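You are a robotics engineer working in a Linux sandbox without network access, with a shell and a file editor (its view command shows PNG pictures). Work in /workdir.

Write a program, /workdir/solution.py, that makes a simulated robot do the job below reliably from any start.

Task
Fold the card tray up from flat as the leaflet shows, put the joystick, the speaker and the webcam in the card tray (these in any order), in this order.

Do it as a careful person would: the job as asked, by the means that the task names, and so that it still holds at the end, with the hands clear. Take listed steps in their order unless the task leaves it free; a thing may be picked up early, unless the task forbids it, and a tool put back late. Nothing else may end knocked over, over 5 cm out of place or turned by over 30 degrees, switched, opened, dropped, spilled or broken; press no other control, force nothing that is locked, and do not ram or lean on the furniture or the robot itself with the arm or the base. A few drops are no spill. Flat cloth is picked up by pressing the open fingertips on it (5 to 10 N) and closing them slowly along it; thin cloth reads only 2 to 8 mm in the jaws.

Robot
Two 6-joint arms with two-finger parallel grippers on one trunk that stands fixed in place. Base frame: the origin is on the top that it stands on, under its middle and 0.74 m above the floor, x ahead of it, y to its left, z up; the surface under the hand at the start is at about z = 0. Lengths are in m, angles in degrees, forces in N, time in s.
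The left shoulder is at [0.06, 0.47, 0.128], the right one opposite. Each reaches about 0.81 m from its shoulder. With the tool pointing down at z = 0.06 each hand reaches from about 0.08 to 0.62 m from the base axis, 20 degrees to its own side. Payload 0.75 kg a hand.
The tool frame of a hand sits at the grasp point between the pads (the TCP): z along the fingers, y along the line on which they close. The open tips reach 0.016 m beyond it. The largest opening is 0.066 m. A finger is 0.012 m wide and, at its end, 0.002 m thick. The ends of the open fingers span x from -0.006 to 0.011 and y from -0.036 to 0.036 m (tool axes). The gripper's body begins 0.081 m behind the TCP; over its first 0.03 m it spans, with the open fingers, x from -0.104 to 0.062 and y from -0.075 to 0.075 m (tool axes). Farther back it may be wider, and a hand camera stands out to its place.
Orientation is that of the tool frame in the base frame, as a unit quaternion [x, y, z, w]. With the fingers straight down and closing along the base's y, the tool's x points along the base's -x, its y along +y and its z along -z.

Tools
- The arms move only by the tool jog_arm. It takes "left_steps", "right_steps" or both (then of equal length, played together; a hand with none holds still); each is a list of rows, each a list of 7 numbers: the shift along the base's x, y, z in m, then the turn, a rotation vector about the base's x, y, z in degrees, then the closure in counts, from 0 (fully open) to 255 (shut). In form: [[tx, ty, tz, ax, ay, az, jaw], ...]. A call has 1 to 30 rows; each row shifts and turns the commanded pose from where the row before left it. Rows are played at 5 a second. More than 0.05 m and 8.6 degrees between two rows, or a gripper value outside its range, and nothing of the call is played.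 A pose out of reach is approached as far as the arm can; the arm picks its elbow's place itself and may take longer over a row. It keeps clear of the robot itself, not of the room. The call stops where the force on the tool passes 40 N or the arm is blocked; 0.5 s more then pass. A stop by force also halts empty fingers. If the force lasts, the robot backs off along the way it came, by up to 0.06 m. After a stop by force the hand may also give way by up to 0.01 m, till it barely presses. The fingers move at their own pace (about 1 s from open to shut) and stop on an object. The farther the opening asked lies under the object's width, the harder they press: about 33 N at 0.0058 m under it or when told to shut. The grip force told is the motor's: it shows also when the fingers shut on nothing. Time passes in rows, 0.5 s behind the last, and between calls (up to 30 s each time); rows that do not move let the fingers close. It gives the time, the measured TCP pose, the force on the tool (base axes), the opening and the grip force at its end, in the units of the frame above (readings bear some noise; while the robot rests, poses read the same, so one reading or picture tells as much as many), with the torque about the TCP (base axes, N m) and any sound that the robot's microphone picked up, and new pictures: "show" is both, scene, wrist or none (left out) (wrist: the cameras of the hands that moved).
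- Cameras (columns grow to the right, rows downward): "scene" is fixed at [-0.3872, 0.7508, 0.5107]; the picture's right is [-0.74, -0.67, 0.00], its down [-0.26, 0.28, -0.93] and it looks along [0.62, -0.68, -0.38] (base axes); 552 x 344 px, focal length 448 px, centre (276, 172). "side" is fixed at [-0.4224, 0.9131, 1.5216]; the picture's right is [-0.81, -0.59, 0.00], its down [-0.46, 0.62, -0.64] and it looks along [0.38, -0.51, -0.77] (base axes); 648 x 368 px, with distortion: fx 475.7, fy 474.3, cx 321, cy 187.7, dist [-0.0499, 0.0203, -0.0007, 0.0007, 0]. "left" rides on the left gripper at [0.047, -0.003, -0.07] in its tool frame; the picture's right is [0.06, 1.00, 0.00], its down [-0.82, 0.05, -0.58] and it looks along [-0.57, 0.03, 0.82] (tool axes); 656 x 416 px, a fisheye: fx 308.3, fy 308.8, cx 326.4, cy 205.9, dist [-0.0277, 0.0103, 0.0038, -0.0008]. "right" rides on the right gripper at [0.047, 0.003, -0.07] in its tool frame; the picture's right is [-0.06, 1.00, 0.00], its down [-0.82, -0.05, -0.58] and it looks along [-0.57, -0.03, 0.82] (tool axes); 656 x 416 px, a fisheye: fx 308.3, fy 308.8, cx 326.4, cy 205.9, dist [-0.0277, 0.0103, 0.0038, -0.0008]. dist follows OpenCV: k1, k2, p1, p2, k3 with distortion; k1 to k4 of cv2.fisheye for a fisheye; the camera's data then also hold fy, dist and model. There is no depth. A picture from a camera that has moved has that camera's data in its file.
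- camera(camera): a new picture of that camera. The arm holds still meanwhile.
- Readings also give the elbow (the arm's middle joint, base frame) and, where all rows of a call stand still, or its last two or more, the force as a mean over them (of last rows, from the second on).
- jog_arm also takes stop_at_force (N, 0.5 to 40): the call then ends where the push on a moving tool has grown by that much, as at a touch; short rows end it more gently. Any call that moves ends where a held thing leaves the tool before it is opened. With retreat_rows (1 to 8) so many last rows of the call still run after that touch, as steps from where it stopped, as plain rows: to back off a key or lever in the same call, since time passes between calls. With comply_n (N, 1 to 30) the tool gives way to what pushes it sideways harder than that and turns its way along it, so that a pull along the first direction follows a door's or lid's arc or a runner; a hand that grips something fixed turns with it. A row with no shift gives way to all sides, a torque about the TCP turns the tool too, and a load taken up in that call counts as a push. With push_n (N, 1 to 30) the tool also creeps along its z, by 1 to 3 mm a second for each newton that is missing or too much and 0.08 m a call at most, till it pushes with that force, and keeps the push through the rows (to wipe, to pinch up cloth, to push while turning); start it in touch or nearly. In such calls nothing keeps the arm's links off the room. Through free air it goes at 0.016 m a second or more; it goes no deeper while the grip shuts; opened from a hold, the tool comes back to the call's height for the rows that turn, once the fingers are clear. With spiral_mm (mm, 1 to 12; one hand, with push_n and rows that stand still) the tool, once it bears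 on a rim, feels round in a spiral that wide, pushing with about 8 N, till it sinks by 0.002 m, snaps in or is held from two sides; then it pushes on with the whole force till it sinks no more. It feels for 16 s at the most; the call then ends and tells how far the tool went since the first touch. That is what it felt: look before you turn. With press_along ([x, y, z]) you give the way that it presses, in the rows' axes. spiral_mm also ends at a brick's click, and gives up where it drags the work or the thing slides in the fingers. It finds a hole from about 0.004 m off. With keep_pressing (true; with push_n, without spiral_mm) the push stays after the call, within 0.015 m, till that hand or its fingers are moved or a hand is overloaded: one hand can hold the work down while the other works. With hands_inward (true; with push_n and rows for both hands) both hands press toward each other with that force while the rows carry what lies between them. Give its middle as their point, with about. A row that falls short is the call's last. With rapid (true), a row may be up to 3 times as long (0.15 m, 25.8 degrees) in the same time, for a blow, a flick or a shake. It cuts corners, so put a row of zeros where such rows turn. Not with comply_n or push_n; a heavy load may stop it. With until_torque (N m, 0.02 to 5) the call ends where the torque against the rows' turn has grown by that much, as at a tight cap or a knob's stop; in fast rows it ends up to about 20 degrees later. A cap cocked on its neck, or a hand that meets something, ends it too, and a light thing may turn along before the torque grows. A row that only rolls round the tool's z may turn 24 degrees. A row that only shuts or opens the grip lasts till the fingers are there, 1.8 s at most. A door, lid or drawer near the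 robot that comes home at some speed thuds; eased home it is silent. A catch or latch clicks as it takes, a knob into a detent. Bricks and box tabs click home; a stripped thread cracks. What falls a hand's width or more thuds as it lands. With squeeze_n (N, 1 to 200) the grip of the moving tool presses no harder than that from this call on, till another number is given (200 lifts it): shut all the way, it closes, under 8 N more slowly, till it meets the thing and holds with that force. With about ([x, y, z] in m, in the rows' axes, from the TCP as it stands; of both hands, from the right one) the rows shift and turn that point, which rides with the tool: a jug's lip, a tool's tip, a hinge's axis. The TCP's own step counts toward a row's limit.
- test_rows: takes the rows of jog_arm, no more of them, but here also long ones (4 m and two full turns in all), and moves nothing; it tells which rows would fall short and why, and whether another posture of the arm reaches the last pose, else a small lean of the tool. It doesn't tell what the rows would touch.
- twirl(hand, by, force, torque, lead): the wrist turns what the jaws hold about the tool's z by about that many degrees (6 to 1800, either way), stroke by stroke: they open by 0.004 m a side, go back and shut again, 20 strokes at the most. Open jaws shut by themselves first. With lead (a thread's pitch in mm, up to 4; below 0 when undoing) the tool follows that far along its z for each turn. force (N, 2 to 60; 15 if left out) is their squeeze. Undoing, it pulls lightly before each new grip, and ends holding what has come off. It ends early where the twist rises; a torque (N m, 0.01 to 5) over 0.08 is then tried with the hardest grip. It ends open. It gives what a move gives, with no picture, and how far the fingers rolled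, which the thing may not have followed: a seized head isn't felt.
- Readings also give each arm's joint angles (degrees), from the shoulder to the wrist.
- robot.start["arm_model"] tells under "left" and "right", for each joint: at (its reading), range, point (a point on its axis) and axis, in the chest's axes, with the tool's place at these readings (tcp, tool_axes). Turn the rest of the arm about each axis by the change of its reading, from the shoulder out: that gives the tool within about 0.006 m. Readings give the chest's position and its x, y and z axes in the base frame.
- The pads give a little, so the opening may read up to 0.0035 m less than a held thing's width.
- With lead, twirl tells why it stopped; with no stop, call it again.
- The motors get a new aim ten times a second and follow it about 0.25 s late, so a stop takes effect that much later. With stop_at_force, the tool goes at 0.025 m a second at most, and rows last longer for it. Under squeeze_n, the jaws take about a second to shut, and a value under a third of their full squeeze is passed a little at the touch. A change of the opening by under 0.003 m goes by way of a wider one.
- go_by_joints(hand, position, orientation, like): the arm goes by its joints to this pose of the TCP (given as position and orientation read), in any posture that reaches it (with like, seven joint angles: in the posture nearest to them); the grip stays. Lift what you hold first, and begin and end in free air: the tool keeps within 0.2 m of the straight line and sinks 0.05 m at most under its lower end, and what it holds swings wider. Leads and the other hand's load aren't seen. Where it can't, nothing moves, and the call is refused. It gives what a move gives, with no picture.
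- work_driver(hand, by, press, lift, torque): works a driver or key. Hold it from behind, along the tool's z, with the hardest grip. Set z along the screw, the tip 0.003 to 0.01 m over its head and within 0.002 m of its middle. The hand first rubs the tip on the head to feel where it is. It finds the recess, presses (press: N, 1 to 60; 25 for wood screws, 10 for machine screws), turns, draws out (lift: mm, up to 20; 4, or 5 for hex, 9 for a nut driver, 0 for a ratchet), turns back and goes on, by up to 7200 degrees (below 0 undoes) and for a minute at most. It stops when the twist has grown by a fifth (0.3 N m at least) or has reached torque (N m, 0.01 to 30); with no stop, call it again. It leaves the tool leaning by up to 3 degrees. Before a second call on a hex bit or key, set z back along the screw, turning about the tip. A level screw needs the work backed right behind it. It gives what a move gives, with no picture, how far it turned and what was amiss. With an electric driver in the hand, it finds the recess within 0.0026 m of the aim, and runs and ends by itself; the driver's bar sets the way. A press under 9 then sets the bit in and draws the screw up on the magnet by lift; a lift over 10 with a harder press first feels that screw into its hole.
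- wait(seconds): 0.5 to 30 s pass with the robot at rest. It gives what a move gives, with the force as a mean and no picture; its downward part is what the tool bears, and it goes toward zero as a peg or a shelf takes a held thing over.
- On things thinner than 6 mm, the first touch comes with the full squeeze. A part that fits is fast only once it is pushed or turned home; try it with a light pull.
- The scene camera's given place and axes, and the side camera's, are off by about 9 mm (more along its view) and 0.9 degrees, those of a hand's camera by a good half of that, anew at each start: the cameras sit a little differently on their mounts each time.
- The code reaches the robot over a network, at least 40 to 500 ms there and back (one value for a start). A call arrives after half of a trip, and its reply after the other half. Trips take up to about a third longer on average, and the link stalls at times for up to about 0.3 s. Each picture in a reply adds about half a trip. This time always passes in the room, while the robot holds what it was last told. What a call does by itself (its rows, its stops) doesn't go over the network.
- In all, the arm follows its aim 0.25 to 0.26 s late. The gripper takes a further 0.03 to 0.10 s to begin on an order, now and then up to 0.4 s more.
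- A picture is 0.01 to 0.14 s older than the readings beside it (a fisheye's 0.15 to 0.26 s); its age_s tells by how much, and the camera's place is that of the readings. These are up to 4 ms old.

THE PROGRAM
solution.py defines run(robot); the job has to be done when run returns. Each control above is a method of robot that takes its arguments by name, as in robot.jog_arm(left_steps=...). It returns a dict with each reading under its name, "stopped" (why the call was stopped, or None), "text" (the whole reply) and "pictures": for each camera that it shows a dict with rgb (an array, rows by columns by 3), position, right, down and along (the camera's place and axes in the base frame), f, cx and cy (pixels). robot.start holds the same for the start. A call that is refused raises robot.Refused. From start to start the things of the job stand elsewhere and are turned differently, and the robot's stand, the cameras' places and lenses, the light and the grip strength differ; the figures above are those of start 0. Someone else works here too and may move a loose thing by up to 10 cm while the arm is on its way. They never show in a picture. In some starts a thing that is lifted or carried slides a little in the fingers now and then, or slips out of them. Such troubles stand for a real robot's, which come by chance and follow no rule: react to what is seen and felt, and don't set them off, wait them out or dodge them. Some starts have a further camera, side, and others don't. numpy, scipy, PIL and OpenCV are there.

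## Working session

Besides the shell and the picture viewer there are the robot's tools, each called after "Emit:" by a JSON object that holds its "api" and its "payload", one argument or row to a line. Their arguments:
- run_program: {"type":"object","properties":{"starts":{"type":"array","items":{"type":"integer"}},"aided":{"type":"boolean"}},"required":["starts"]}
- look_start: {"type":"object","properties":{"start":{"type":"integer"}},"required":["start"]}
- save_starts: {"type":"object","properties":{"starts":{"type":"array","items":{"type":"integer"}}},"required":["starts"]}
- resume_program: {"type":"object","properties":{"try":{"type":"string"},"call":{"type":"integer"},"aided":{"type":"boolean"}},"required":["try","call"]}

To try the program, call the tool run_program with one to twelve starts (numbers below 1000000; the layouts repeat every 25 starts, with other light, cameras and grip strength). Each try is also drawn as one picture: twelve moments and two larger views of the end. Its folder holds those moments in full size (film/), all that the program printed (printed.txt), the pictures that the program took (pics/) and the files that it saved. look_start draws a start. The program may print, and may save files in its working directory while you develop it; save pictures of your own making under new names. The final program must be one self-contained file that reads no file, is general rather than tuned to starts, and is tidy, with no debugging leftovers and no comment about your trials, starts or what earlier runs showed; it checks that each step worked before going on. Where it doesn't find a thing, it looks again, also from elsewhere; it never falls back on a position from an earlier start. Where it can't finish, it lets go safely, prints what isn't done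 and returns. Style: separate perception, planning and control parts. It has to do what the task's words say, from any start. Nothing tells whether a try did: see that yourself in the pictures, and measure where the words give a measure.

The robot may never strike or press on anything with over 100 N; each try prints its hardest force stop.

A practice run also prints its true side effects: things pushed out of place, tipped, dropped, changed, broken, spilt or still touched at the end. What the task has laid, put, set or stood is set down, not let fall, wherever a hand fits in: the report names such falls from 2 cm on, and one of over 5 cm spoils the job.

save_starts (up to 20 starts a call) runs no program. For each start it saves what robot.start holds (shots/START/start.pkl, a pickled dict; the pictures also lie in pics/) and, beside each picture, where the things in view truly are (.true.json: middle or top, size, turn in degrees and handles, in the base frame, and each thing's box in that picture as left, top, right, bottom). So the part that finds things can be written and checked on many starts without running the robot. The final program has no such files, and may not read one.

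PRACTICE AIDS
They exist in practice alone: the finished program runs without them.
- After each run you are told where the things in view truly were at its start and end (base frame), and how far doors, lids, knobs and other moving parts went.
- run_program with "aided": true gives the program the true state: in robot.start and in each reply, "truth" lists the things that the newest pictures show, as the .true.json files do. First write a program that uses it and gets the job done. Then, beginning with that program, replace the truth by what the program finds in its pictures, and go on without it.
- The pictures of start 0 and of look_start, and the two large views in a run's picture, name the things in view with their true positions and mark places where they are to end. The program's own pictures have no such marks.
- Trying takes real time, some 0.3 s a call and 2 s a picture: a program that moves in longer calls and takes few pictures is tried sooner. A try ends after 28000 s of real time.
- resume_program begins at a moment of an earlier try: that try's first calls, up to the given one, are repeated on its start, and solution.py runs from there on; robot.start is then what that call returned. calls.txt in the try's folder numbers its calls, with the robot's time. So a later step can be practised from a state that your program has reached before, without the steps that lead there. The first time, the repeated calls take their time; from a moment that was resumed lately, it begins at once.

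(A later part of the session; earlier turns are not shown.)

```bash
cd /workdir && wc -l src/* dev/*.py && cat b.sh && cat src/a_base.py src/b_card.py
```

```text
    81 src/a_base.py
    70 src/b2_arm.py
    77 src/b_card.py
    78 src/c_picture.py
   110 src/d2_read.py
    23 src/d3_scene.py
   272 src/d_fit.py
   203 src/e_rig.py
   507 src/f_plan.py
   315 src/g_job.py
    19 dev/cam.py
    22 dev/clear.py
    21 dev/e1.py
    18 dev/e2.py
    20 dev/e3.py
    15 dev/e4.py
    23 dev/e5.py
    15 dev/e6.py
    26 dev/e7.py
     3 dev/ed.py
    38 dev/fit0.py
    50 dev/h.py
   118 dev/j7.py
    20 dev/k.py
    24 dev/kin.py
    20 dev/lg.py
    24 dev/lib.py
    76 dev/lib0.py
    49 dev/old_survey.py
    16 dev/r.py
     8 dev/sheet.py
    42 dev/x1.py
    44 dev/x2.py
    60 dev/x3.py
    68 dev/x4.py
    40 dev/x5.py
    97 dev/x6.py
   138 dev/x7.py
    53 dev/x8.py
    21 dev/x9.py
    25 dev/y1.py
    10 dev/y2.py
     5 dev/y3.py
     5 dev/y4.py
    10 dev/y5.py
    17 dev/z1.py
  2996 total
#!/bin/bash
cd /workdir; touch src/d2_read.py; cat src/a_base.py src/b_card.py src/b2_arm.py src/c_picture.py src/d_fit.py src/d2_read.py src/d3_scene.py src/f_plan.py src/e_rig.py src/g_job.py dev/h.py "$@" > solution.py; python3 -m py_compile solution.py; date
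import copy
import re
from collections import Counter
from contextlib import suppress
from dataclasses import dataclass, field, replace

import cv2
import numpy as np
from scipy.optimize import least_squares
from scipy.spatial.transform import Rotation

MM = 0.001
HANDS = ('left', 'right')
SIGN = {'left': 1, 'right': -1}
X, Y, Z = np.eye(3)


class Failure(Exception):
    """A step of the job could not be done."""


# ---------------------------------------------------------------------------
# Geometry
# ---------------------------------------------------------------------------

def unit(v):
    v = np.asarray(v, float)
    return v / np.linalg.norm(v)


def rotvec_matrix(v):
    return cv2.Rodrigues(np.asarray(v, float))[0]


def matrix_rotvec(R):
    return Rotation.from_matrix(R).as_rotvec()


def turn(axis, degrees):
    return rotvec_matrix(np.asarray(axis, float) * np.radians(degrees))


def pose(R=None, p=(0, 0, 0)):
    T = np.eye(4)
    T[:3, :3] = np.eye(3) if R is None else R
    T[:3, 3] = p
    return T


def inverse(T):
    return pose(T[:3, :3].T, -T[:3, :3].T @ T[:3, 3])


def apply(T, points):
    return np.asarray(points, float) @ T[:3, :3].T + T[:3, 3]


def twist(x):
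    """Pose from a shift and a rotation vector."""
    return pose(rotvec_matrix(x[3:]), x[:3])


def untwist(T):
    return np.r_[T[:3, 3], matrix_rotvec(T[:3, :3])]


def planar(x, y, yaw):
    return pose(rotvec_matrix(Z * yaw), (x, y, 0))


def hinge(point, axis, degrees):
    R = turn(axis, degrees)
    return pose(R, point - R @ point)


def tool_axes(along, closing):
    """Orientation of a tool whose fingers point along one way and close along another."""
    z = unit(along)
    y = unit(closing - z * np.dot(closing, z))
    return np.column_stack([np.cross(y, z), y, z])


# ---------------------------------------------------------------------------
# The card blank. Its frame: origin on the table under the middle of the floor,
# x from the front wall to the back wall, y from the right end to the left end.
# ---------------------------------------------------------------------------

THICKNESS = 1.5 * MM
HALF_WIDTH = 66.0 * MM      # creases of the long walls
HALF_LENGTH = 95.8 * MM     # creases of the end walls
EAR_CREASE = 93.4 * MM
WALL_HEIGHT = 47.2 * MM
FLAP_EDGE = 193.4 * MM

WALL_SIGN = {'front': -1, 'back': 1}
CREASES = ('front', 'back', 'left front', 'left back', 'right front', 'right back',
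           'left outer', 'left top', 'left inner', 'right outer', 'right top', 'right inner')
CREASE = {name: i for i, name in enumerate(CREASES)}


class Panel:
    """A stiff part of the blank: its outline when flat (mm) and the crease it turns about."""

    def __init__(self, name, outline, parent=None, point=(0, 0), axis=X):
        self.name, self.parent, self.axis = name, parent, np.asarray(axis, float)
        self.point = np.array([point[0] * MM, point[1] * MM, THICKNESS / 2])
        corners = np.array(outline, float) * MM
        if cv2.contourArea(np.float32(outline), True) < 0:
            corners = corners[::-1]
        rim, marks, normals = [], [], []
        for a, b in zip(corners, np.roll(corners, -1, axis=0)):
            length = np.linalg.norm(b - a)
            n = max(1, round(length / (5 * MM)))
            rim += [a + (b - a) * k / n for k in range(n)]
            if length > 10 * MM:
                marks += [a + (b - a) * (k + 0.5) / n for k in range(n)]
                normals += [np.array([b[1] - a[1], a[0] - b[0]]) / length] * n
        self.corners, self.rim, self.marks = (np.c_[v, np.full(len(v), THICKNESS / 2)] for v in (corners, rim, marks))
        self.normals = np.c_[normals, np.zeros(len(normals))]
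        self.tangents = np.cross(Z, self.normals)


def blank_panels():
    def strip(sy, near, far, near_half, far_half):
        return [(-near_half, sy * near), (near_half, sy * near), (far_half, sy * far), (-far_half, sy * far)]

    panels = [Panel('floor', strip(1, -95.8, 95.8, 66, 66))]
    ear = [(68.7, 93.4), (111.7, 93.4), (109.3, 130), (96, 155), (72, 155), (68.7, 151.5)]
    for wall, sx in WALL_SIGN.items():
        outline = [(sx * 66, -93.4), (sx * 113.2, -93.4), (sx * 113.2, 93.4), (sx * 66, 93.4)]
        panels.append(Panel(wall, outline, 'floor', (sx * 66, 0), -sx * Y))
        for end, sy in SIGN.items():
            outline = [(sx * x, sy * y) for x, y in ear]
            panels.append(Panel(f'{end} {wall}', outline, wall, (0, sy * 93.4), sy * X))
    for end, sy in SIGN.items():
        parent = 'floor'
        for part, near, far, halves in (('outer', 95.8, 142.7, (66.7, 66.7)),
                                        ('top', 142.7, 147.4, (64, 63.8)),
                                        ('inner', 147.4, 193.4, (63.8, 61))):
            name = f'{end} {part}'
            panels.append(Panel(name, strip(sy, near, far, *halves), parent, (0, sy * near), sy * X))
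            parent = name
    return panels


PANELS = blank_panels()
CARRIED = {panel.name: [index] for index, panel in enumerate(PANELS)}
for _panel in PANELS[:0:-1]:
    CARRIED[_panel.parent] += CARRIED[_panel.name]


def panel_poses(angles):
    """Where each panel is, in the card's frame, with the creases bent by these angles."""
    poses = {'floor': np.eye(4)}
    for panel in PANELS[1:]:
        poses[panel.name] = poses[panel.parent] @ hinge(panel.point, panel.axis, angles[CREASE[panel.name]])
    return poses
```

```bash
cd /workdir && cat src/b2_arm.py src/c_picture.py src/d_fit.py
```

```text
# ---------------------------------------------------------------------------
# The arms: waist, shoulder, elbow, forearm roll, wrist pitch, wrist roll
# ---------------------------------------------------------------------------

UPPER_ARM = np.array([0.06, 0, 0.3])
FOREARM = 0.3
WRIST_TO_TCP = 0.2
JOINT_RANGE = np.radians([[-175, -104, 2, -175, -105, -175], [175, 70, 178, 175, 126, 175]])
FULL_OPENING = 0.066
TIP = np.array([3.5 * MM, 0, 15.6 * MM])    # middle of the end of the shut fingers, in the tool frame
TIP_HALF_WIDTH = 5 * MM


def forward(shoulder, q):
    """Tool pose and Jacobian at these joint angles."""
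    waist = rotvec_matrix(Z * q[0])
    upper = waist @ rotvec_matrix(Y * q[1])
    fore = upper @ rotvec_matrix(Y * (q[2] - np.pi / 2))
    rolled = fore @ rotvec_matrix(X * q[3])
    pitched = rolled @ rotvec_matrix(Y * q[4])
    flange = pitched @ rotvec_matrix(X * q[5])
    elbow = shoulder + upper @ UPPER_ARM
    wrist = elbow + fore[:, 0] * FOREARM
    tcp = wrist + flange[:, 0] * WRIST_TO_TCP
    axes = np.array([Z, waist[:, 1], waist[:, 1], fore[:, 0], rolled[:, 1], flange[:, 0]])
    levers = tcp - np.array([shoulder, shoulder, elbow, wrist, wrist, wrist])
    R = np.column_stack([-flange[:, 2], flange[:, 1], flange[:, 0]])
    return pose(R, tcp), np.hstack([np.cross(axes, levers), axes]).T


def pose_error(goal, T):
    return np.r_[goal[:3, 3] - T[:3, 3], matrix_rotvec(goal[:3, :3] @ T[:3, :3].T)]


def moved(T, way):
    """A pose shifted and turned along the base's axes."""
    return pose(rotvec_matrix(way[3:]) @ T[:3, :3], T[:3, 3] + way[:3])


def solve_joints(shoulder, goal, q):
    """The joint angles near q that put the tool at the goal."""
    for _ in range(40):
        T, J = forward(shoulder, q)
        error = pose_error(goal, T)
        if np.abs(error).max() < 1e-5:
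            return q
        step = np.linalg.solve(J.T @ J + 1e-6 * np.eye(6), J.T @ error)
        q = q + step * min(1, 0.4 / np.abs(step).max())
    raise Failure('a pose is out of reach')


def wrist_bend(wrists, along):
    """The angles between forearm and fingers (degrees), for places of the wrist from the shoulder."""
    reach, radius = np.linalg.norm(wrists, axis=1), np.linalg.norm(wrists[:, :2], axis=1)
    corner = np.arccos(np.clip((reach ** 2 + FOREARM ** 2 - UPPER_ARM @ UPPER_ARM) / (2 * reach * FOREARM), -1, 1))
    slope = np.arctan2(wrists[:, 2], radius) - corner
    forearms = np.c_[wrists[:, :2] * (np.cos(slope) / radius)[:, None], np.sin(slope)]
    return np.degrees(np.arccos(np.clip((forearms * along).sum(axis=1), -1, 1)))


def fingertip(side=0, opening=0.0):
    """The end of one finger's inner face (side +1 or -1 along the tool's y), in the tool frame."""
    return TIP + Y * side * opening / 2


def tool_at(point, R, tip=TIP):
    """The tool pose that puts a point of the tool at a place."""
    return pose(R, np.asarray(point, float) - R @ tip)


# ---------------------------------------------------------------------------
# Perception: pictures
# ---------------------------------------------------------------------------

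TABLE_COLOUR = np.array([215.0, 191.0, 152.0])
YELLOW = 0.48       # between the table's yellowness and the card's


class Picture:
    """A picture with its lens. Camera axes: x to the right, y down, z along the view."""

    def __init__(self, data, gains=(1, 1, 1)):
        self.rgb = cv2.GaussianBlur(np.float32(np.asarray(data['rgb']) * gains), (0, 0), 0.7)
        self.height, self.width = self.rgb.shape[:2]
        self.focal = np.array([data['f'], data.get('fy', data['f'])], float)
        self.centre = np.array([data['cx'], data['cy']], float)
        self.dist = np.array(data.get('dist', np.zeros(5)), float)
        self.fisheye = data.get('model') == 'fisheye'
        u, _, vt = np.linalg.svd(np.column_stack([data['right'], data['down'], data['along']]))
        self.told_pose = pose(u @ vt, data['position'])
        red, green, blue = np.moveaxis(self.rgb, -1, 0)
        self.brightness = self.rgb.max(axis=-1)
        self.yellowness = 1 - (2 * blue + 8) / (red + green + 8) - np.float32(np.interp(self.brightness, (80, 150), (0.09, 0)))
        self.yellowness[green < 0.55 * red] = 0
        dark = np.uint8((self.brightness < 75) & (self.yellowness < 0.25))
        self.hidden = cv2.dilate(cv2.morphologyEx(dark, cv2.MORPH_OPEN, np.ones((5, 5))), np.ones((5, 5))) > 0
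        evidence = np.interp(self.yellowness, (0.08, 0.14, YELLOW - 0.08, YELLOW + 0.08), (-0.5, -1, -1, 1))
        self.card_evidence = np.float32(evidence * ~self.hidden)

    def table_gains(self):
        """Gains that undo the camera's colour cast, from a picture that shows mostly table."""
        table = (self.brightness > 110) & (self.yellowness > 0.03) & (self.yellowness < 0.47)
        return TABLE_COLOUR / np.median(self.rgb[table], axis=0) if table.any() else np.ones(3)

    def project(self, points):
        x, y, z = np.moveaxis(np.asarray(points, float), -1, 0)
        k = self.dist
        if self.fisheye:
            r = np.hypot(x, y) + 1e-12
            t = np.minimum(np.arctan2(r, z), 1.7)
            t2 = t * t
            scale = t * (1 + t2 * (k[0] + t2 * (k[1] + t2 * (k[2] + t2 * k[3])))) / r
            x, y = x * scale, y * scale
        else:
            x, y = x / np.maximum(z, 1e-3), y / np.maximum(z, 1e-3)
            r2 = np.minimum(x * x + y * y, 2.0)
            scale = 1 + r2 * (k[0] + r2 * (k[1] + r2 * k[4]))
            x, y = (x * scale + 2 * k[2] * x * y + k[3] * (r2 + 2 * x * x),
                    y * scale + k[2] * (r2 + 2 * y * y) + 2 * k[3] * x * y)
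        return np.stack([x, y], axis=-1) * self.focal + self.centre

    def rays(self, pixels):
        """Unit directions through pixels of a fisheye."""
        xy = (np.asarray(pixels, float) - self.centre) / self.focal
        bent = np.linalg.norm(xy, axis=-1, keepdims=True) + 1e-12
        t, k = bent, self.dist
        for _ in range(8):
            t2 = t * t
            t = bent / (1 + t2 * (k[0] + t2 * (k[1] + t2 * (k[2] + t2 * k[3]))))
        return np.concatenate([xy / bent * np.sin(t), np.cos(t)], axis=-1)

    def shows(self, pixels, margin=3):
        u, v = np.moveaxis(pixels, -1, 0)
        inside = (u > margin) & (v > margin) & (u < self.width - 1 - margin) & (v < self.height - 1 - margin)
        if self.fisheye:
            inside &= np.linalg.norm(pixels - self.centre, axis=-1) < 0.49 * self.width - margin
        return inside

    @staticmethod
    def sample(image, pixels):
        pixels = np.float32(pixels)
        if not pixels.size:
            return np.zeros(pixels.shape[:-1], np.float32)
        grid = pixels if pixels.ndim == 3 else pixels[:, None]
        values = cv2.remap(image, grid[..., 0], grid[..., 1], cv2.INTER_LINEAR, borderMode=cv2.BORDER_REPLICATE)
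        return values if pixels.ndim == 3 else values[:, 0]


# ---------------------------------------------------------------------------
# Perception: the card
# ---------------------------------------------------------------------------

@dataclass
class Card:
    """Where the card lies and how far its creases are bent (degrees)."""
    place: np.ndarray
    angles: np.ndarray = field(default_factory=lambda: np.zeros(len(CREASES)))

    @property
    def frame(self):
        return planar(*self.place)

    def angle(self, crease):
        return self.angles[CREASE[crease]]

    def bent(self, angles):
        card = Card(self.place.copy(), self.angles.copy())
        for crease, angle in angles.items():
            card.angles[CREASE[crease]] = angle
        return card


def card_points(card):
    """The corners of all the card's panels in the base frame."""
    poses = panel_poses(card.angles)
    return np.vstack([apply(card.frame @ poses[panel.name], panel.corners) for panel in PANELS])


@dataclass
class View:
    """A picture with the pose of its camera and the joint readings of the arm that carries it."""
    picture: Picture
    camera: np.ndarray
    hand: str
    joints: np.ndarray
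    opening: float


@dataclass
class Edges:
    """Points on the card's outline as one camera should see them."""
    panels: np.ndarray
    points: np.ndarray
    outward: np.ndarray
    pixels: np.ndarray
    normals: np.ndarray

    def __getitem__(self, which):
        return Edges(*(values[which] for values in vars(self).values()))

    def __len__(self):
        return len(self.panels)


def image_normals(picture, points, along, outward):
    """Pixels of points on an edge (camera frame) and the edge's outward normals in the picture."""
    pixels = picture.project(points)
    tangents = picture.project(points + along * 1e-4) - pixels
    normals = np.c_[tangents[:, 1], -tangents[:, 0]] / (np.linalg.norm(tangents, axis=1, keepdims=True) + 1e-12)
    away = picture.project(points + outward * 1e-4) - pixels
    return pixels, normals * np.sign((normals * away).sum(axis=1))[:, None]


def outline(picture, camera, card):
    """The edges of the card that stand against something other than card, and the pixels that it covers."""
    to_camera, frame, poses = inverse(camera), card.frame, panel_poses(card.angles)
    covered = np.zeros((picture.height, picture.width), np.float32)
    parts = []
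    for index, panel in enumerate(PANELS):
        T = frame @ poses[panel.name]
        face = Z * THICKNESS / 2 * np.sign((camera[:3, 3] - T[:3, 3]) @ T[:3, 2] - THICKNESS / 2)
        cv2.fillPoly(covered, [np.int32(picture.project(apply(to_camera @ T, panel.rim + face)) * 8)], 1, shift=3)
        parts.append((np.full(len(panel.marks), index), apply(T, panel.marks + face), panel.normals @ T[:3, :3].T,
                      panel.tangents @ T[:3, :3].T))
    panels, points, outward, along = map(np.concatenate, zip(*parts))
    edges = Edges(panels, points, outward, *image_normals(picture, apply(to_camera, points), along @ camera[:3, :3],
                                                          outward @ camera[:3, :3]))
    clear = picture.shows(edges.pixels)
    for gap in (2.5, 6):
        clear &= picture.sample(covered, edges.pixels + edges.normals * gap) < 0.3
    return edges[clear], covered


def profiles(edges_pixels, normals, reach):
    steps = np.arange(-reach - 3, reach + 3.01, 0.5)
    return steps, edges_pixels[:, None] + normals[:, None] * steps[None, :, None]


def nearest_step(steps, values, candidates):
    """Per profile: whether it has a candidate, and the exact place of the falling step nearest to its middle."""
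    inner = np.arange(6, len(steps) - 7)
    rows = np.arange(len(values))
    best = np.where(candidates, np.abs(steps[inner]), np.inf).argmin(axis=1)
    found, at = candidates[rows, best], inner[best]
    window = values[rows[:, None], at[:, None] + np.arange(-5, 7)]
    share = np.clip((window - window[:, -1:]) / (window[:, :1] - window[:, -1:] + 1e-6), 0, 1)
    return found, steps[at - 5] - 0.25 + 0.5 * share.sum(axis=1)


def find_outline(picture, edges, reach):
    """How far along its normal each edge point lies from where yellow ends in the picture."""
    steps, lines = profiles(edges.pixels, edges.normals, reach)
    yellow, light = picture.sample(picture.yellowness, lines), picture.sample(picture.brightness, lines)
    shown = picture.shows(lines, 1)
    i = np.arange(6, len(steps) - 7)
    ends = ((yellow[:, i] >= YELLOW) & (yellow[:, i + 1] < YELLOW)
            & (yellow[:, i - 5] > YELLOW + 0.05) & (yellow[:, i + 6] < YELLOW - 0.05)
            & (light[:, i + 6] > 0.65 * light[:, i - 5]) & (light[:, i - 5] > 45)
            & shown[:, i - 5] & shown[:, i + 6])
    return nearest_step(steps, yellow, ends)


def search_card(view, card, span, turns):
    """The place within span of the present one where the card's outline best fits the yellow in a view."""
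    picture = view.picture
    evidence = cv2.GaussianBlur(picture.card_evidence, (0, 0), 3)
    whole = copy.copy(picture)
    whole.shows = lambda pixels: np.ones(len(pixels), bool)
    edges = outline(whole, view.camera, card)[0][::3]
    probes = apply(inverse(card.frame), np.vstack([edges.points - edges.outward * 12 * MM,
                                                   edges.points + edges.outward * 12 * MM]))
    weights = np.repeat([1.0, -1.0], len(edges))
    ticks = np.arange(-span, span + 1e-6, 8 * MM)
    shifts = np.array([(x, y, 0) for x in ticks for y in ticks])
    best = (-np.inf, card.place)
    for yaw in card.place[2] + np.radians(np.arange(-turns, turns + 1, 5)):
        points = apply(planar(*card.place[:2], yaw), probes) + shifts[:, None]
        pixels = picture.project(apply(inverse(view.camera), points))
        scores = (picture.sample(evidence, pixels) * picture.shows(pixels)) @ weights
        k = scores.argmax()
        if scores[k] > best[0]:
            best = (scores[k], np.r_[card.place[:2] + shifts[k, :2], yaw])
    return Card(best[1], card.angles.copy())


@dataclass
class Fit:
    card: Card
    cameras: list
    matches: list

    @property
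    def matched(self):
        return sum(len(edges) for edges in self.matches)


def edge_jacobian(picture, camera, card, edges):
    """How edge points move along their normals with the card's place and angles, and with the camera's pose."""
    local = apply(inverse(camera), edges.points)
    slope = np.stack([((picture.project(local + axis * 1e-5) - edges.pixels) * edges.normals).sum(axis=1) / 1e-5
                      for axis in (X, Y, Z)], axis=1)
    pull = slope @ camera[:3, :3].T
    by_card = np.zeros((len(edges), 3 + len(CREASES)))
    by_card[:, :2] = pull[:, :2]
    by_card[:, 2] = np.cross(edges.points - card.frame[:3, 3], pull)[:, 2]
    poses = panel_poses(card.angles)
    for panel in PANELS[1:]:
        T = card.frame @ poses[panel.name]
        moment = np.cross(edges.points - apply(T, panel.point), pull) @ (T[:3, :3] @ panel.axis)
        by_card[:, 3 + CREASE[panel.name]] = np.radians(moment) * np.isin(edges.panels, CARRIED[panel.name])
    return by_card, -np.hstack([slope, np.cross(local, slope)])


def fit_card(views, prior, card_spread, camera_spread, reaches=(16, 10, 6, 4, 3)):
    """Fits the card's place and angles, and a small correction of each camera, to the edges in some views."""
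    size = len(card_spread)
    stiffness = np.diag(np.concatenate([card_spread] + [camera_spread] * len(views)) ** -2.0)
    x = np.zeros(len(stiffness))
    for reach in reaches:
        card = Card(prior.place + x[:3], prior.angles + x[3:size])
        rows, gaps, matches = [], [], []
        for k, view in enumerate(views):
            own = slice(size + 6 * k, size + 6 * k + 6)
            camera = view.camera @ twist(x[own])
            edges, _ = outline(view.picture, camera, card)
            found, gap = find_outline(view.picture, edges, reach)
            edges, gap = edges[found], gap[found]
            J = np.zeros((len(edges), len(x)))
            J[:, :size], J[:, own] = edge_jacobian(view.picture, camera, card, edges)
            edges.pixels = edges.pixels + edges.normals * gap[:, None]
            edges.points = apply(inverse(card.frame), edges.points)
            rows.append(J), gaps.append(gap), matches.append(edges)
        J, gap = np.vstack(rows), np.concatenate(gaps)
        step = np.zeros(len(x))
        for scale in np.geomspace(reach, max(0.6, reach / 6), 6):
            weights = 1 / (1 + ((gap - J @ step) / scale) ** 2) / max(1.0, reach / 6) ** 2
            information = J.T @ (J * weights[:, None]) + stiffness
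            step = np.linalg.solve(information, J.T @ (weights * gap) - stiffness @ x)
        x = x + step
    good = np.split(np.abs(gap - J @ step) < 1.2, np.cumsum([len(edges) for edges in matches])[:-1])
    return Fit(Card(prior.place + x[:3], prior.angles + x[3:size]),
               [view.camera @ twist(d) for view, d in zip(views, x[size:].reshape(-1, 6))],
               [edges[keep] for edges, keep in zip(matches, good)])


# ---------------------------------------------------------------------------
# Perception: where the fingers and the hand cameras truly are
# ---------------------------------------------------------------------------

MOUNT_SPREAD = np.array([4 * MM] * 3 + [np.radians(0.6)] * 3)
OFFSET_SPREAD = np.radians([1, 0.7, 0.7, 2.5, 2, 2.5])


def finger_outline(opening):
    """Points on the edges of the fingers' inner faces, with the edges' directions and normals (tool frame)."""
    stretches = [((-0.5, 15.6), (7.3, 15.6), 8), ((-7.8, -25), (-2.0, 13), 10), ((9.1, 14), (10.6, 10.5), 3)]
    points, along = [], []
    for side in (-1, 1):
        for a, b, count in stretches:
            a, b = (np.array([x * MM, side * opening / 2, z * MM]) for x, z in (a, b))
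            points += list(np.linspace(a, b, count))
            along += [unit(b - a)] * count
    return np.array(points), np.array(along), np.cross(along, Y)


def find_fingers(views, mount):
    """Where the edges of the open fingers lie in the pictures of a hand's camera."""
    picture = views[0].picture
    light = np.max([view.picture.brightness / np.percentile(view.picture.brightness, 75) for view in views], axis=0)
    points, along, outward = finger_outline(views[0].opening)
    x = np.zeros(6)
    for reach in (40, 25, 12, 6, 3):
        M = inverse(mount @ twist(x))
        pixels, normals = image_normals(picture, apply(M, points), along @ M[:3, :3].T, outward @ M[:3, :3].T)
        steps, lines = profiles(pixels, normals, reach)
        dark = -picture.sample(np.float32(light), lines)
        i = np.arange(6, len(steps) - 7)
        found, gap = nearest_step(steps, dark, (dark[:, i] >= -0.6) & (dark[:, i + 1] < -0.6))
        seen = points[found], (pixels + normals * gap[:, None])[found], normals[found]

        def misfit(d):
            return np.r_[edge_gaps(picture, mount @ twist(d), *seen), d / MOUNT_SPREAD]

        x = least_squares(misfit, x, loss='soft_l1', f_scale=max(1, reach / 6), x_scale=MOUNT_SPREAD).x
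    return seen, mount @ twist(x)


def edge_gaps(picture, camera, points, pixels, normals):
    return ((picture.project(apply(inverse(camera), points)) - pixels) * normals).sum(axis=1)


def calibrate(arms, sightings, place):
    """Joint offsets and camera mounts from views of the flat card, and the card's place."""
    fingers = {hand: find_fingers([view for view, _ in sightings if view.hand == hand], arm.told_mount)
               for hand, arm in arms.items()}
    spread = np.r_[OFFSET_SPREAD, MOUNT_SPREAD]
    spread = np.r_[spread, spread, 0.05, 0.05, 0.2]

    def unpack(x):
        own = {hand: x[12 * k:12 * k + 12] for k, hand in enumerate(HANDS)}
        return {hand: (v[:6], arms[hand].told_mount @ twist(v[6:])) for hand, v in own.items()}, place + x[24:]

    def misfit(x):
        models, card_place = unpack(x)
        gaps = [x / spread]
        for view, edges in sightings:
            offsets, mount = models[view.hand]
            camera = forward(arms[view.hand].shoulder, view.joints + offsets)[0] @ mount
            gaps.append(edge_gaps(view.picture, inverse(planar(*card_place)) @ camera,
                                  edges.points, edges.pixels, edges.normals) / 2)
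        for hand, (seen, _) in fingers.items():
            picture = next(view.picture for view, _ in sightings if view.hand == hand)
            gaps.append(edge_gaps(picture, models[hand][1], *seen) / 0.5)
        return np.concatenate(gaps)

    result = least_squares(misfit, np.zeros(27), x_scale=spread, method='lm')
    result = least_squares(misfit, result.x, x_scale=spread, loss='soft_l1', max_nfev=8)
    return (*unpack(result.x), np.median(np.abs(result.fun[27:])) * 2)
```

```bash
cd /workdir && cat src/d2_read.py src/d3_scene.py src/e_rig.py
```

```text
# ---------------------------------------------------------------------------
# Perception: how far the card is folded
# ---------------------------------------------------------------------------

CAMERA_SPREAD = np.array([1.5 * MM] * 3 + [0.006] * 3)
FREE_CREASES = [CREASE[name] for name in ('front', 'back', 'left inner', 'right inner')]
CLOSED_FLAP = (89, 89, 90)
WALL_GUESSES = ((4, 0), (17, 0), (45, 0), (85, -10), (80, 84))      # a long wall and its ears
FLAP_GUESSES = ((0, 0, 8), (20, 1, 18), (43, 2, 20), (36, 44, 12), (48, 20, 20), (52, 47, 35), (55, 55, 65), CLOSED_FLAP)


class Reading:
    """A guess of the card fitted to some views, and how well the pictures bear it out."""

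    def __init__(self, views, guess, reaches=(30, 16, 8, 4, 3), leeway=5):
        spread = np.interp(np.abs(guess.angles), (2, 10), (1, leeway))
        spread[FREE_CREASES] = leeway
        fit = fit_card(views, guess, np.r_[0.02, 0.02, 0.1, spread], CAMERA_SPREAD, reaches)
        self.views, self.card, self.cameras = views, fit.card, fit.cameras
        self.confirmed = self.refuted = self.cover = 0
        self.strain = np.sum(((fit.card.angles - guess.angles) / spread) ** 2)
        for view, camera in zip(views, fit.cameras):
            edges, covered = outline(view.picture, camera, fit.card)
            probes = edges.pixels[:, None] + edges.normals[:, None] * np.array([-4.5, -2.2, 2.2, 4.5])[:, None]
            seen, thick = Picture.sample(view.picture.card_evidence, probes), Picture.sample(covered, probes)[:, 0] > 0.9
            self.confirmed += np.count_nonzero((seen[:, 1] > 0) & (seen[:, 2] < 0))
            self.refuted += np.count_nonzero((seen[:, :2].max(axis=1) < -0.7) & thick | (seen[:, 2:].min(axis=1) > 0))
            self.cover += (covered * view.picture.card_evidence).sum()

    @property
    def score(self):
        return self.cover / 20 + 0.2 * self.confirmed - 2 * self.refuted - 2 * self.strain

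    def fits(self, share):
        return self.confirmed > 25 * len(self.views) and self.refuted < share * self.confirmed


def best_of(readings):
    return max(readings, key=lambda reading: reading.score)


def flap_angles(end, angles):
    return dict(zip((f'{end} outer', f'{end} top', f'{end} inner'), angles))


def ear_angle(view, camera, card, ear):
    """The angle at which an ear's cut edge lies along a sharp line in the picture, and its face on card."""
    picture, panel = view.picture, PANELS[CARRIED[ear][0]]
    wall = inverse(camera) @ card.frame @ panel_poses(card.angles)[panel.parent]
    cut = panel.normals @ np.sign(panel.corners[0]) > 0.5
    face = (panel.marks + panel.corners.mean(axis=0)) / 2
    shade, hidden = np.log(picture.rgb[..., 1] + 10), np.float32(picture.hidden)
    angles, scores = np.arange(-50, 125, 1.5), []
    for angle in angles:
        T = wall @ hinge(panel.point, panel.axis, angle)
        pixels, normals = image_normals(picture, apply(T, panel.marks[cut]), panel.tangents[cut] @ T[:3, :3].T,
                                        panel.normals[cut] @ T[:3, :3].T)
        across = picture.sample(shade, pixels[:, None] + normals[:, None] * np.arange(-2, 2.1)[:, None])
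        sharpness = np.minimum(np.abs(np.diff(across, axis=1)).sum(axis=1), 0.7)
        off_card = np.minimum(0, picture.sample(picture.card_evidence, picture.project(apply(T, face))))
        scores.append(np.where(picture.sample(hidden, pixels) > 0, 0.25, sharpness).mean() + off_card.mean())
    return angles[np.argmax(np.convolve(scores, (1, 2, 1), 'same'))]


def with_ears(reading):
    """A reading with the ears measured by the camera on their side, and what a flap hides inferred from it."""
    card = reading.card
    for view, camera in zip(reading.views, reading.cameras):
        outer = card.angle(f'{view.hand} outer')
        if outer > 76:
            card = card.bent(flap_angles(view.hand, (outer, *CLOSED_FLAP[1:])))
        for wall in WALL_SIGN:
            ear = f'{view.hand} {wall}'
            if outer > 25 and card.angle(ear) > 30:
                card = card.bent({ear: np.interp(outer, (45, 89), (84, 90))})
            elif card.angle(wall) > 55:
                card = card.bent({ear: ear_angle(view, camera, card, ear)})
    return Reading(reading.views, card, (6, 3), 2)


def guesses_for(part):
    """The ways in which a long wall, or the flap at an end, may be bent."""
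    if part in WALL_SIGN:
        return [{part: angle, f'left {part}': ears, f'right {part}': ears} for angle, ears in WALL_GUESSES]
    return [flap_angles(part, angles) for angles in FLAP_GUESSES]


def read_card(views, card, part=None):
    """The card as both hands see it, after a move on one part of it. If that fails, it is sought anew."""
    guesses = [card] + [card.bent(angles) for angles in guesses_for(part)] if part else [card]
    best = with_ears(best_of(Reading(views, guess) for guess in guesses))
    if not best.fits(0.04):
        found = [search_card(view, guess, 0.13, 35) for view in views for guess in (card, best.card)]
        best = best_of([best] + [Reading(views, guess) for guess in found])
        for part in (*WALL_SIGN, *HANDS):
            best = best_of([best] + [Reading(views, best.card.bent(angles)) for angles in guesses_for(part)])
        best = with_ears(best)
    if not best.fits(0.2):
        raise Failure('the card is not in sight')
    return best.card


def refit_card(view, card):
    """The card as one hand sees it from near by."""
    reading = Reading([view], card, (22, 12, 6, 4, 3), 2)
    if not reading.fits(0.25) or np.linalg.norm(reading.card.place[:2] - card.place[:2]) > 20 * MM:
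        raise Failure('the card is not where it was')
    return reading.card


# ---------------------------------------------------------------------------
# Perception: the parts and the leaflet
# ---------------------------------------------------------------------------

@dataclass
class Part:
    """A small thing on the table: its middle, the height it stands on, and its outline from above."""
    centre: np.ndarray
    foot: float
    yaw: float
    size: tuple
    round: bool

    @property
    def radius(self):
        return max(self.size) / 2

    def spans(self):
        """The directions in which it can be gripped, with its widths along them."""
        count = 8 if self.round else 2
        return [((self.yaw + np.pi * k / count) % np.pi, self.size[k % 2]) for k in range(count)]

# ---------------------------------------------------------------------------
# Control: moving soft arms to true poses
# ---------------------------------------------------------------------------

# How far each joint lags behind its command (radians): a fixed part, and a part per metre of the hand's lever.
JOINT_FRICTION = np.radians([[0.32, 0.03, 0.44, 0.15, 0.09, 0.35], [0, 1.43, 0, 0, 0, 0]])
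JOINT_SAG = np.radians([[0, 0.3, 0, 0, 0, 0], [0, 2.9, 2.0, 0, 5.5, 0]])
JOINT_STIFFNESS = np.array([115, 290, 250, 30, 50, 15.0])            # N m per radian
ROW_TIME = 0.2
FULL_SQUEEZE = 200


class Arm:
    def __init__(self, hand, start):
        self.hand = hand
        self.shoulder = np.array(start['arm_model'][hand]['point'][1]) + start['chest position']
        self.offsets = np.zeros(6)
        self.read(start)
        self.told_mount = inverse(self.read_pose) @ Picture(start['pictures'][hand]).told_pose
        self.mount = self.told_mount
        self.gains = None
        self.command = self.read_pose
        self.aim = self.tool
        self.opening = FULL_OPENING
        self.push = np.zeros(3)
        self.heading = np.zeros(6)
        self.trim = np.zeros(6)

    def read(self, reply):
        hand = self.hand
        self.read_pose = pose(Rotation.from_quat(reply[f'{hand}_orientation']).as_matrix(), reply[f'{hand}_position'])
        q = np.radians(reply[f'{hand}_joint angles'])[[0, 1, 3, 4, 5, 6]]
        q[[0, 3, 5]] *= -SIGN[hand]
        try:
            self.joints = solve_joints(self.shoulder, self.read_pose, q)
        except Failure:
            self.joints = q
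        self.width = reply[f'{hand}_grip_width']
        self.grip = reply[f'{hand}_grasp_force']
        self.wrench = np.r_[reply[f'{hand}_ft_force'], reply[f'{hand}_ft_torque']]

    @property
    def tool(self):
        return forward(self.shoulder, self.joints + self.offsets)[0]

    def lag(self, q, wrench, heading):
        """How far the joints stay behind their command by sag, by a load on the world and by friction."""
        T, J = forward(self.shoulder, q)
        levers = J[2] + np.cross(J[3:].T, -0.12 * T[:3, 2])[:, 2]
        sag = JOINT_SAG[0] + JOINT_SAG[1] * levers
        friction = JOINT_FRICTION[0] + JOINT_FRICTION[1] * np.abs(levers)
        return sag + J.T @ wrench / JOINT_STIFFNESS + friction * heading

    def learn_trim(self):
        """In free air, notes what the joints lag beyond what was foreseen."""
        lag = solve_joints(self.shoulder, self.command, self.joints) - self.joints
        self.trim = lag - self.lag(self.joints, np.zeros(6), self.heading)

    def commands_for(self, steps):
        """Poses and closures that lead through the steps, each ahead of its aim by sag, friction and load."""
        commands = []
        q = solve_joints(self.shoulder, self.aim, self.joints + self.offsets)
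        for step in steps:
            start, goal = self.aim, self.aim if step.pose is None else step.pose
            push = np.zeros(3) if step.push is None else step.push
            self.opening = self.opening if step.opening is None else step.opening
            way = pose_error(goal, start)
            pace = min(1.0, step.speed / 0.12)
            count = max(step.rows, int(np.ceil(np.linalg.norm(way[:3]) / (step.speed * ROW_TIME) - 1e-6)),
                        int(np.ceil(np.degrees(np.linalg.norm(way[3:])) / (2 + 4.5 * pace) - 1e-6)))
            for share in np.arange(1, count + 1) / count:
                aim = moved(start, way * share)
                q, before = solve_joints(self.shoulder, aim, q), q
                self.heading = np.clip(self.heading + (q - before) / np.radians(0.03), -1, 1)
                force = self.push + (push - self.push) * share
                lead = self.lag(q, np.r_[force, np.cross(aim[:3, :3] @ TIP, force)], self.heading) + self.trim
                commands.append((forward(self.shoulder, q - self.offsets + lead)[0], self.closure))
            self.aim, self.push = goal, push
        return commands

    def row_to(self, command, closure):
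        """The row toward a commanded pose, as far as one row may go."""
        way = pose_error(command, self.command)
        way /= max(1, np.linalg.norm(way[:3]) / 0.049, np.degrees(np.linalg.norm(way[3:])) / 8.5)
        self.command = moved(self.command, way)
        return np.r_[way[:3], np.degrees(way[3:])].tolist() + [closure]

    @property
    def closure(self):
        return int(round(255 * (1 - self.opening / FULL_OPENING)))


class Rig:
    """The robot, moved by true tool poses."""

    def __init__(self, robot):
        self.robot = robot
        self.arms = {hand: Arm(hand, robot.start) for hand in HANDS}
        self.reply = robot.start
        self.adrift = set()
        self.clicks = 0

    def take(self, reply):
        self.reply = reply
        self.clicks += sum(line.count('click') for line in reply['text'].splitlines() if line.startswith('heard'))
        for arm in self.arms.values():
            arm.read(reply)
        return reply

    def anchor(self, hand, goal):
        """Goes by the joints, which leaves the commanded pose known."""
        arm = self.arms[hand]
        before = arm.joints
        self.take(self.robot.go_by_joints(hand=hand, position=goal[:3, 3].tolist(),
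                                          orientation=Rotation.from_matrix(goal[:3, :3]).as_quat().tolist()))
        arm.command, arm.aim, arm.heading = goal, arm.tool, np.sign(arm.joints - before)
        arm.push, arm.trim = np.zeros(3), np.zeros(6)
        self.adrift.discard(hand)

    def anchor_adrift(self):
        """Anchors the hands whose commanded pose a stop has left unknown. They must be in free air."""
        for hand in sorted(self.adrift):
            with suppress(self.robot.Refused):
                self.anchor(hand, moved(self.arms[hand].read_pose, np.r_[0, 0, 0.02, 0, 0, 0]))

    def move(self, ways, squeeze=None, rest=0, show=False):
        """Plays each hand's steps, together."""
        try:
            commands = {hand: self.arms[hand].commands_for(steps) for hand, steps in ways.items()}
            count = max(map(len, commands.values())) + rest
            for own in commands.values():
                own += own[-1:] * (count - len(own))
            played = 0
            while played < count:
                played += self.play({hand: own[played:played + 30] for hand, own in commands.items()},
                                    squeeze, show and played + 30 >= count)
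        except Failure:
            for hand in ways:
                self.arms[hand].aim, self.arms[hand].push = self.arms[hand].tool, np.zeros(3)
            raise

    def play(self, commands, squeeze, show):
        """One call of rows. Returns how many of them were played."""
        before = {hand: self.arms[hand].command for hand in commands}
        call = {f'{hand}_steps': [self.arms[hand].row_to(*command) for command in own]
                for hand, own in commands.items()}
        call.update({'squeeze_n': squeeze} if squeeze else {}, **({'show': 'wrist'} if show else {}))
        try:
            reply = self.take(self.robot.jog_arm(**call))
        except self.robot.Refused as refusal:
            for hand, command in before.items():
                self.arms[hand].command = command
            raise Failure(f'a move was refused: {refusal}')
        stop = reply['stopped'] or next((line for line in reply['text'].splitlines() if 'out of reach' in line), None)
        if not stop:
            return 30
        for hand in commands:
            self.arms[hand].command = self.arms[hand].read_pose
        self.adrift.update(commands)
        if 'left the tool' not in stop:
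            raise Failure(stop)
        return int(re.search(r'row (\d+)', stop).group(1))

    def recover(self):
        """After a move that was cut short: eases the grips, lifts the hands clear and draws them apart."""
        for hand, arm in self.arms.items():
            arm.aim, arm.trim = arm.tool, np.zeros(6)
            up = rise(arm.aim)
            aside = Step(moved(up.pose, np.r_[0, SIGN[hand] * 0.03, 0, 0, 0, 0]))
            for steps in ([Step(opening=min(FULL_OPENING, arm.width + 0.015), rows=3), up], [aside]):
                with suppress(Failure):
                    self.move({hand: steps}, squeeze=FULL_SQUEEZE)
        self.adrift.update(HANDS)
        self.anchor_adrift()

    def wait(self, seconds):
        self.take(self.robot.wait(seconds=seconds))

    def settle(self, hands, tolerance=0.8 * MM, tries=3):
        """Corrects free hands until they stand at their aims."""
        for _ in range(tries):
            ways = {}
            for hand in hands:
                arm = self.arms[hand]
                arm.learn_trim()
                error = pose_error(arm.aim, arm.tool)
                if np.linalg.norm(error[:3]) > tolerance or np.linalg.norm(error[3:]) > tolerance / 0.1:
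                    ways[hand] = [Step(arm.aim)]
                    arm.aim = arm.tool
            if not ways:
                return
            self.move(ways, rest=1)

    def view(self, hand, fresh=False):
        """The picture that came with the last move, or a new one."""
        if fresh or hand not in self.reply.get('pictures', {}):
            self.take(self.robot.camera(camera=hand))
        arm, data = self.arms[hand], self.reply['pictures'][hand]
        if arm.gains is None:
            arm.gains = Picture(data).table_gains()
        return View(Picture(data, arm.gains), arm.tool @ arm.mount, hand, arm.joints, arm.width)
```

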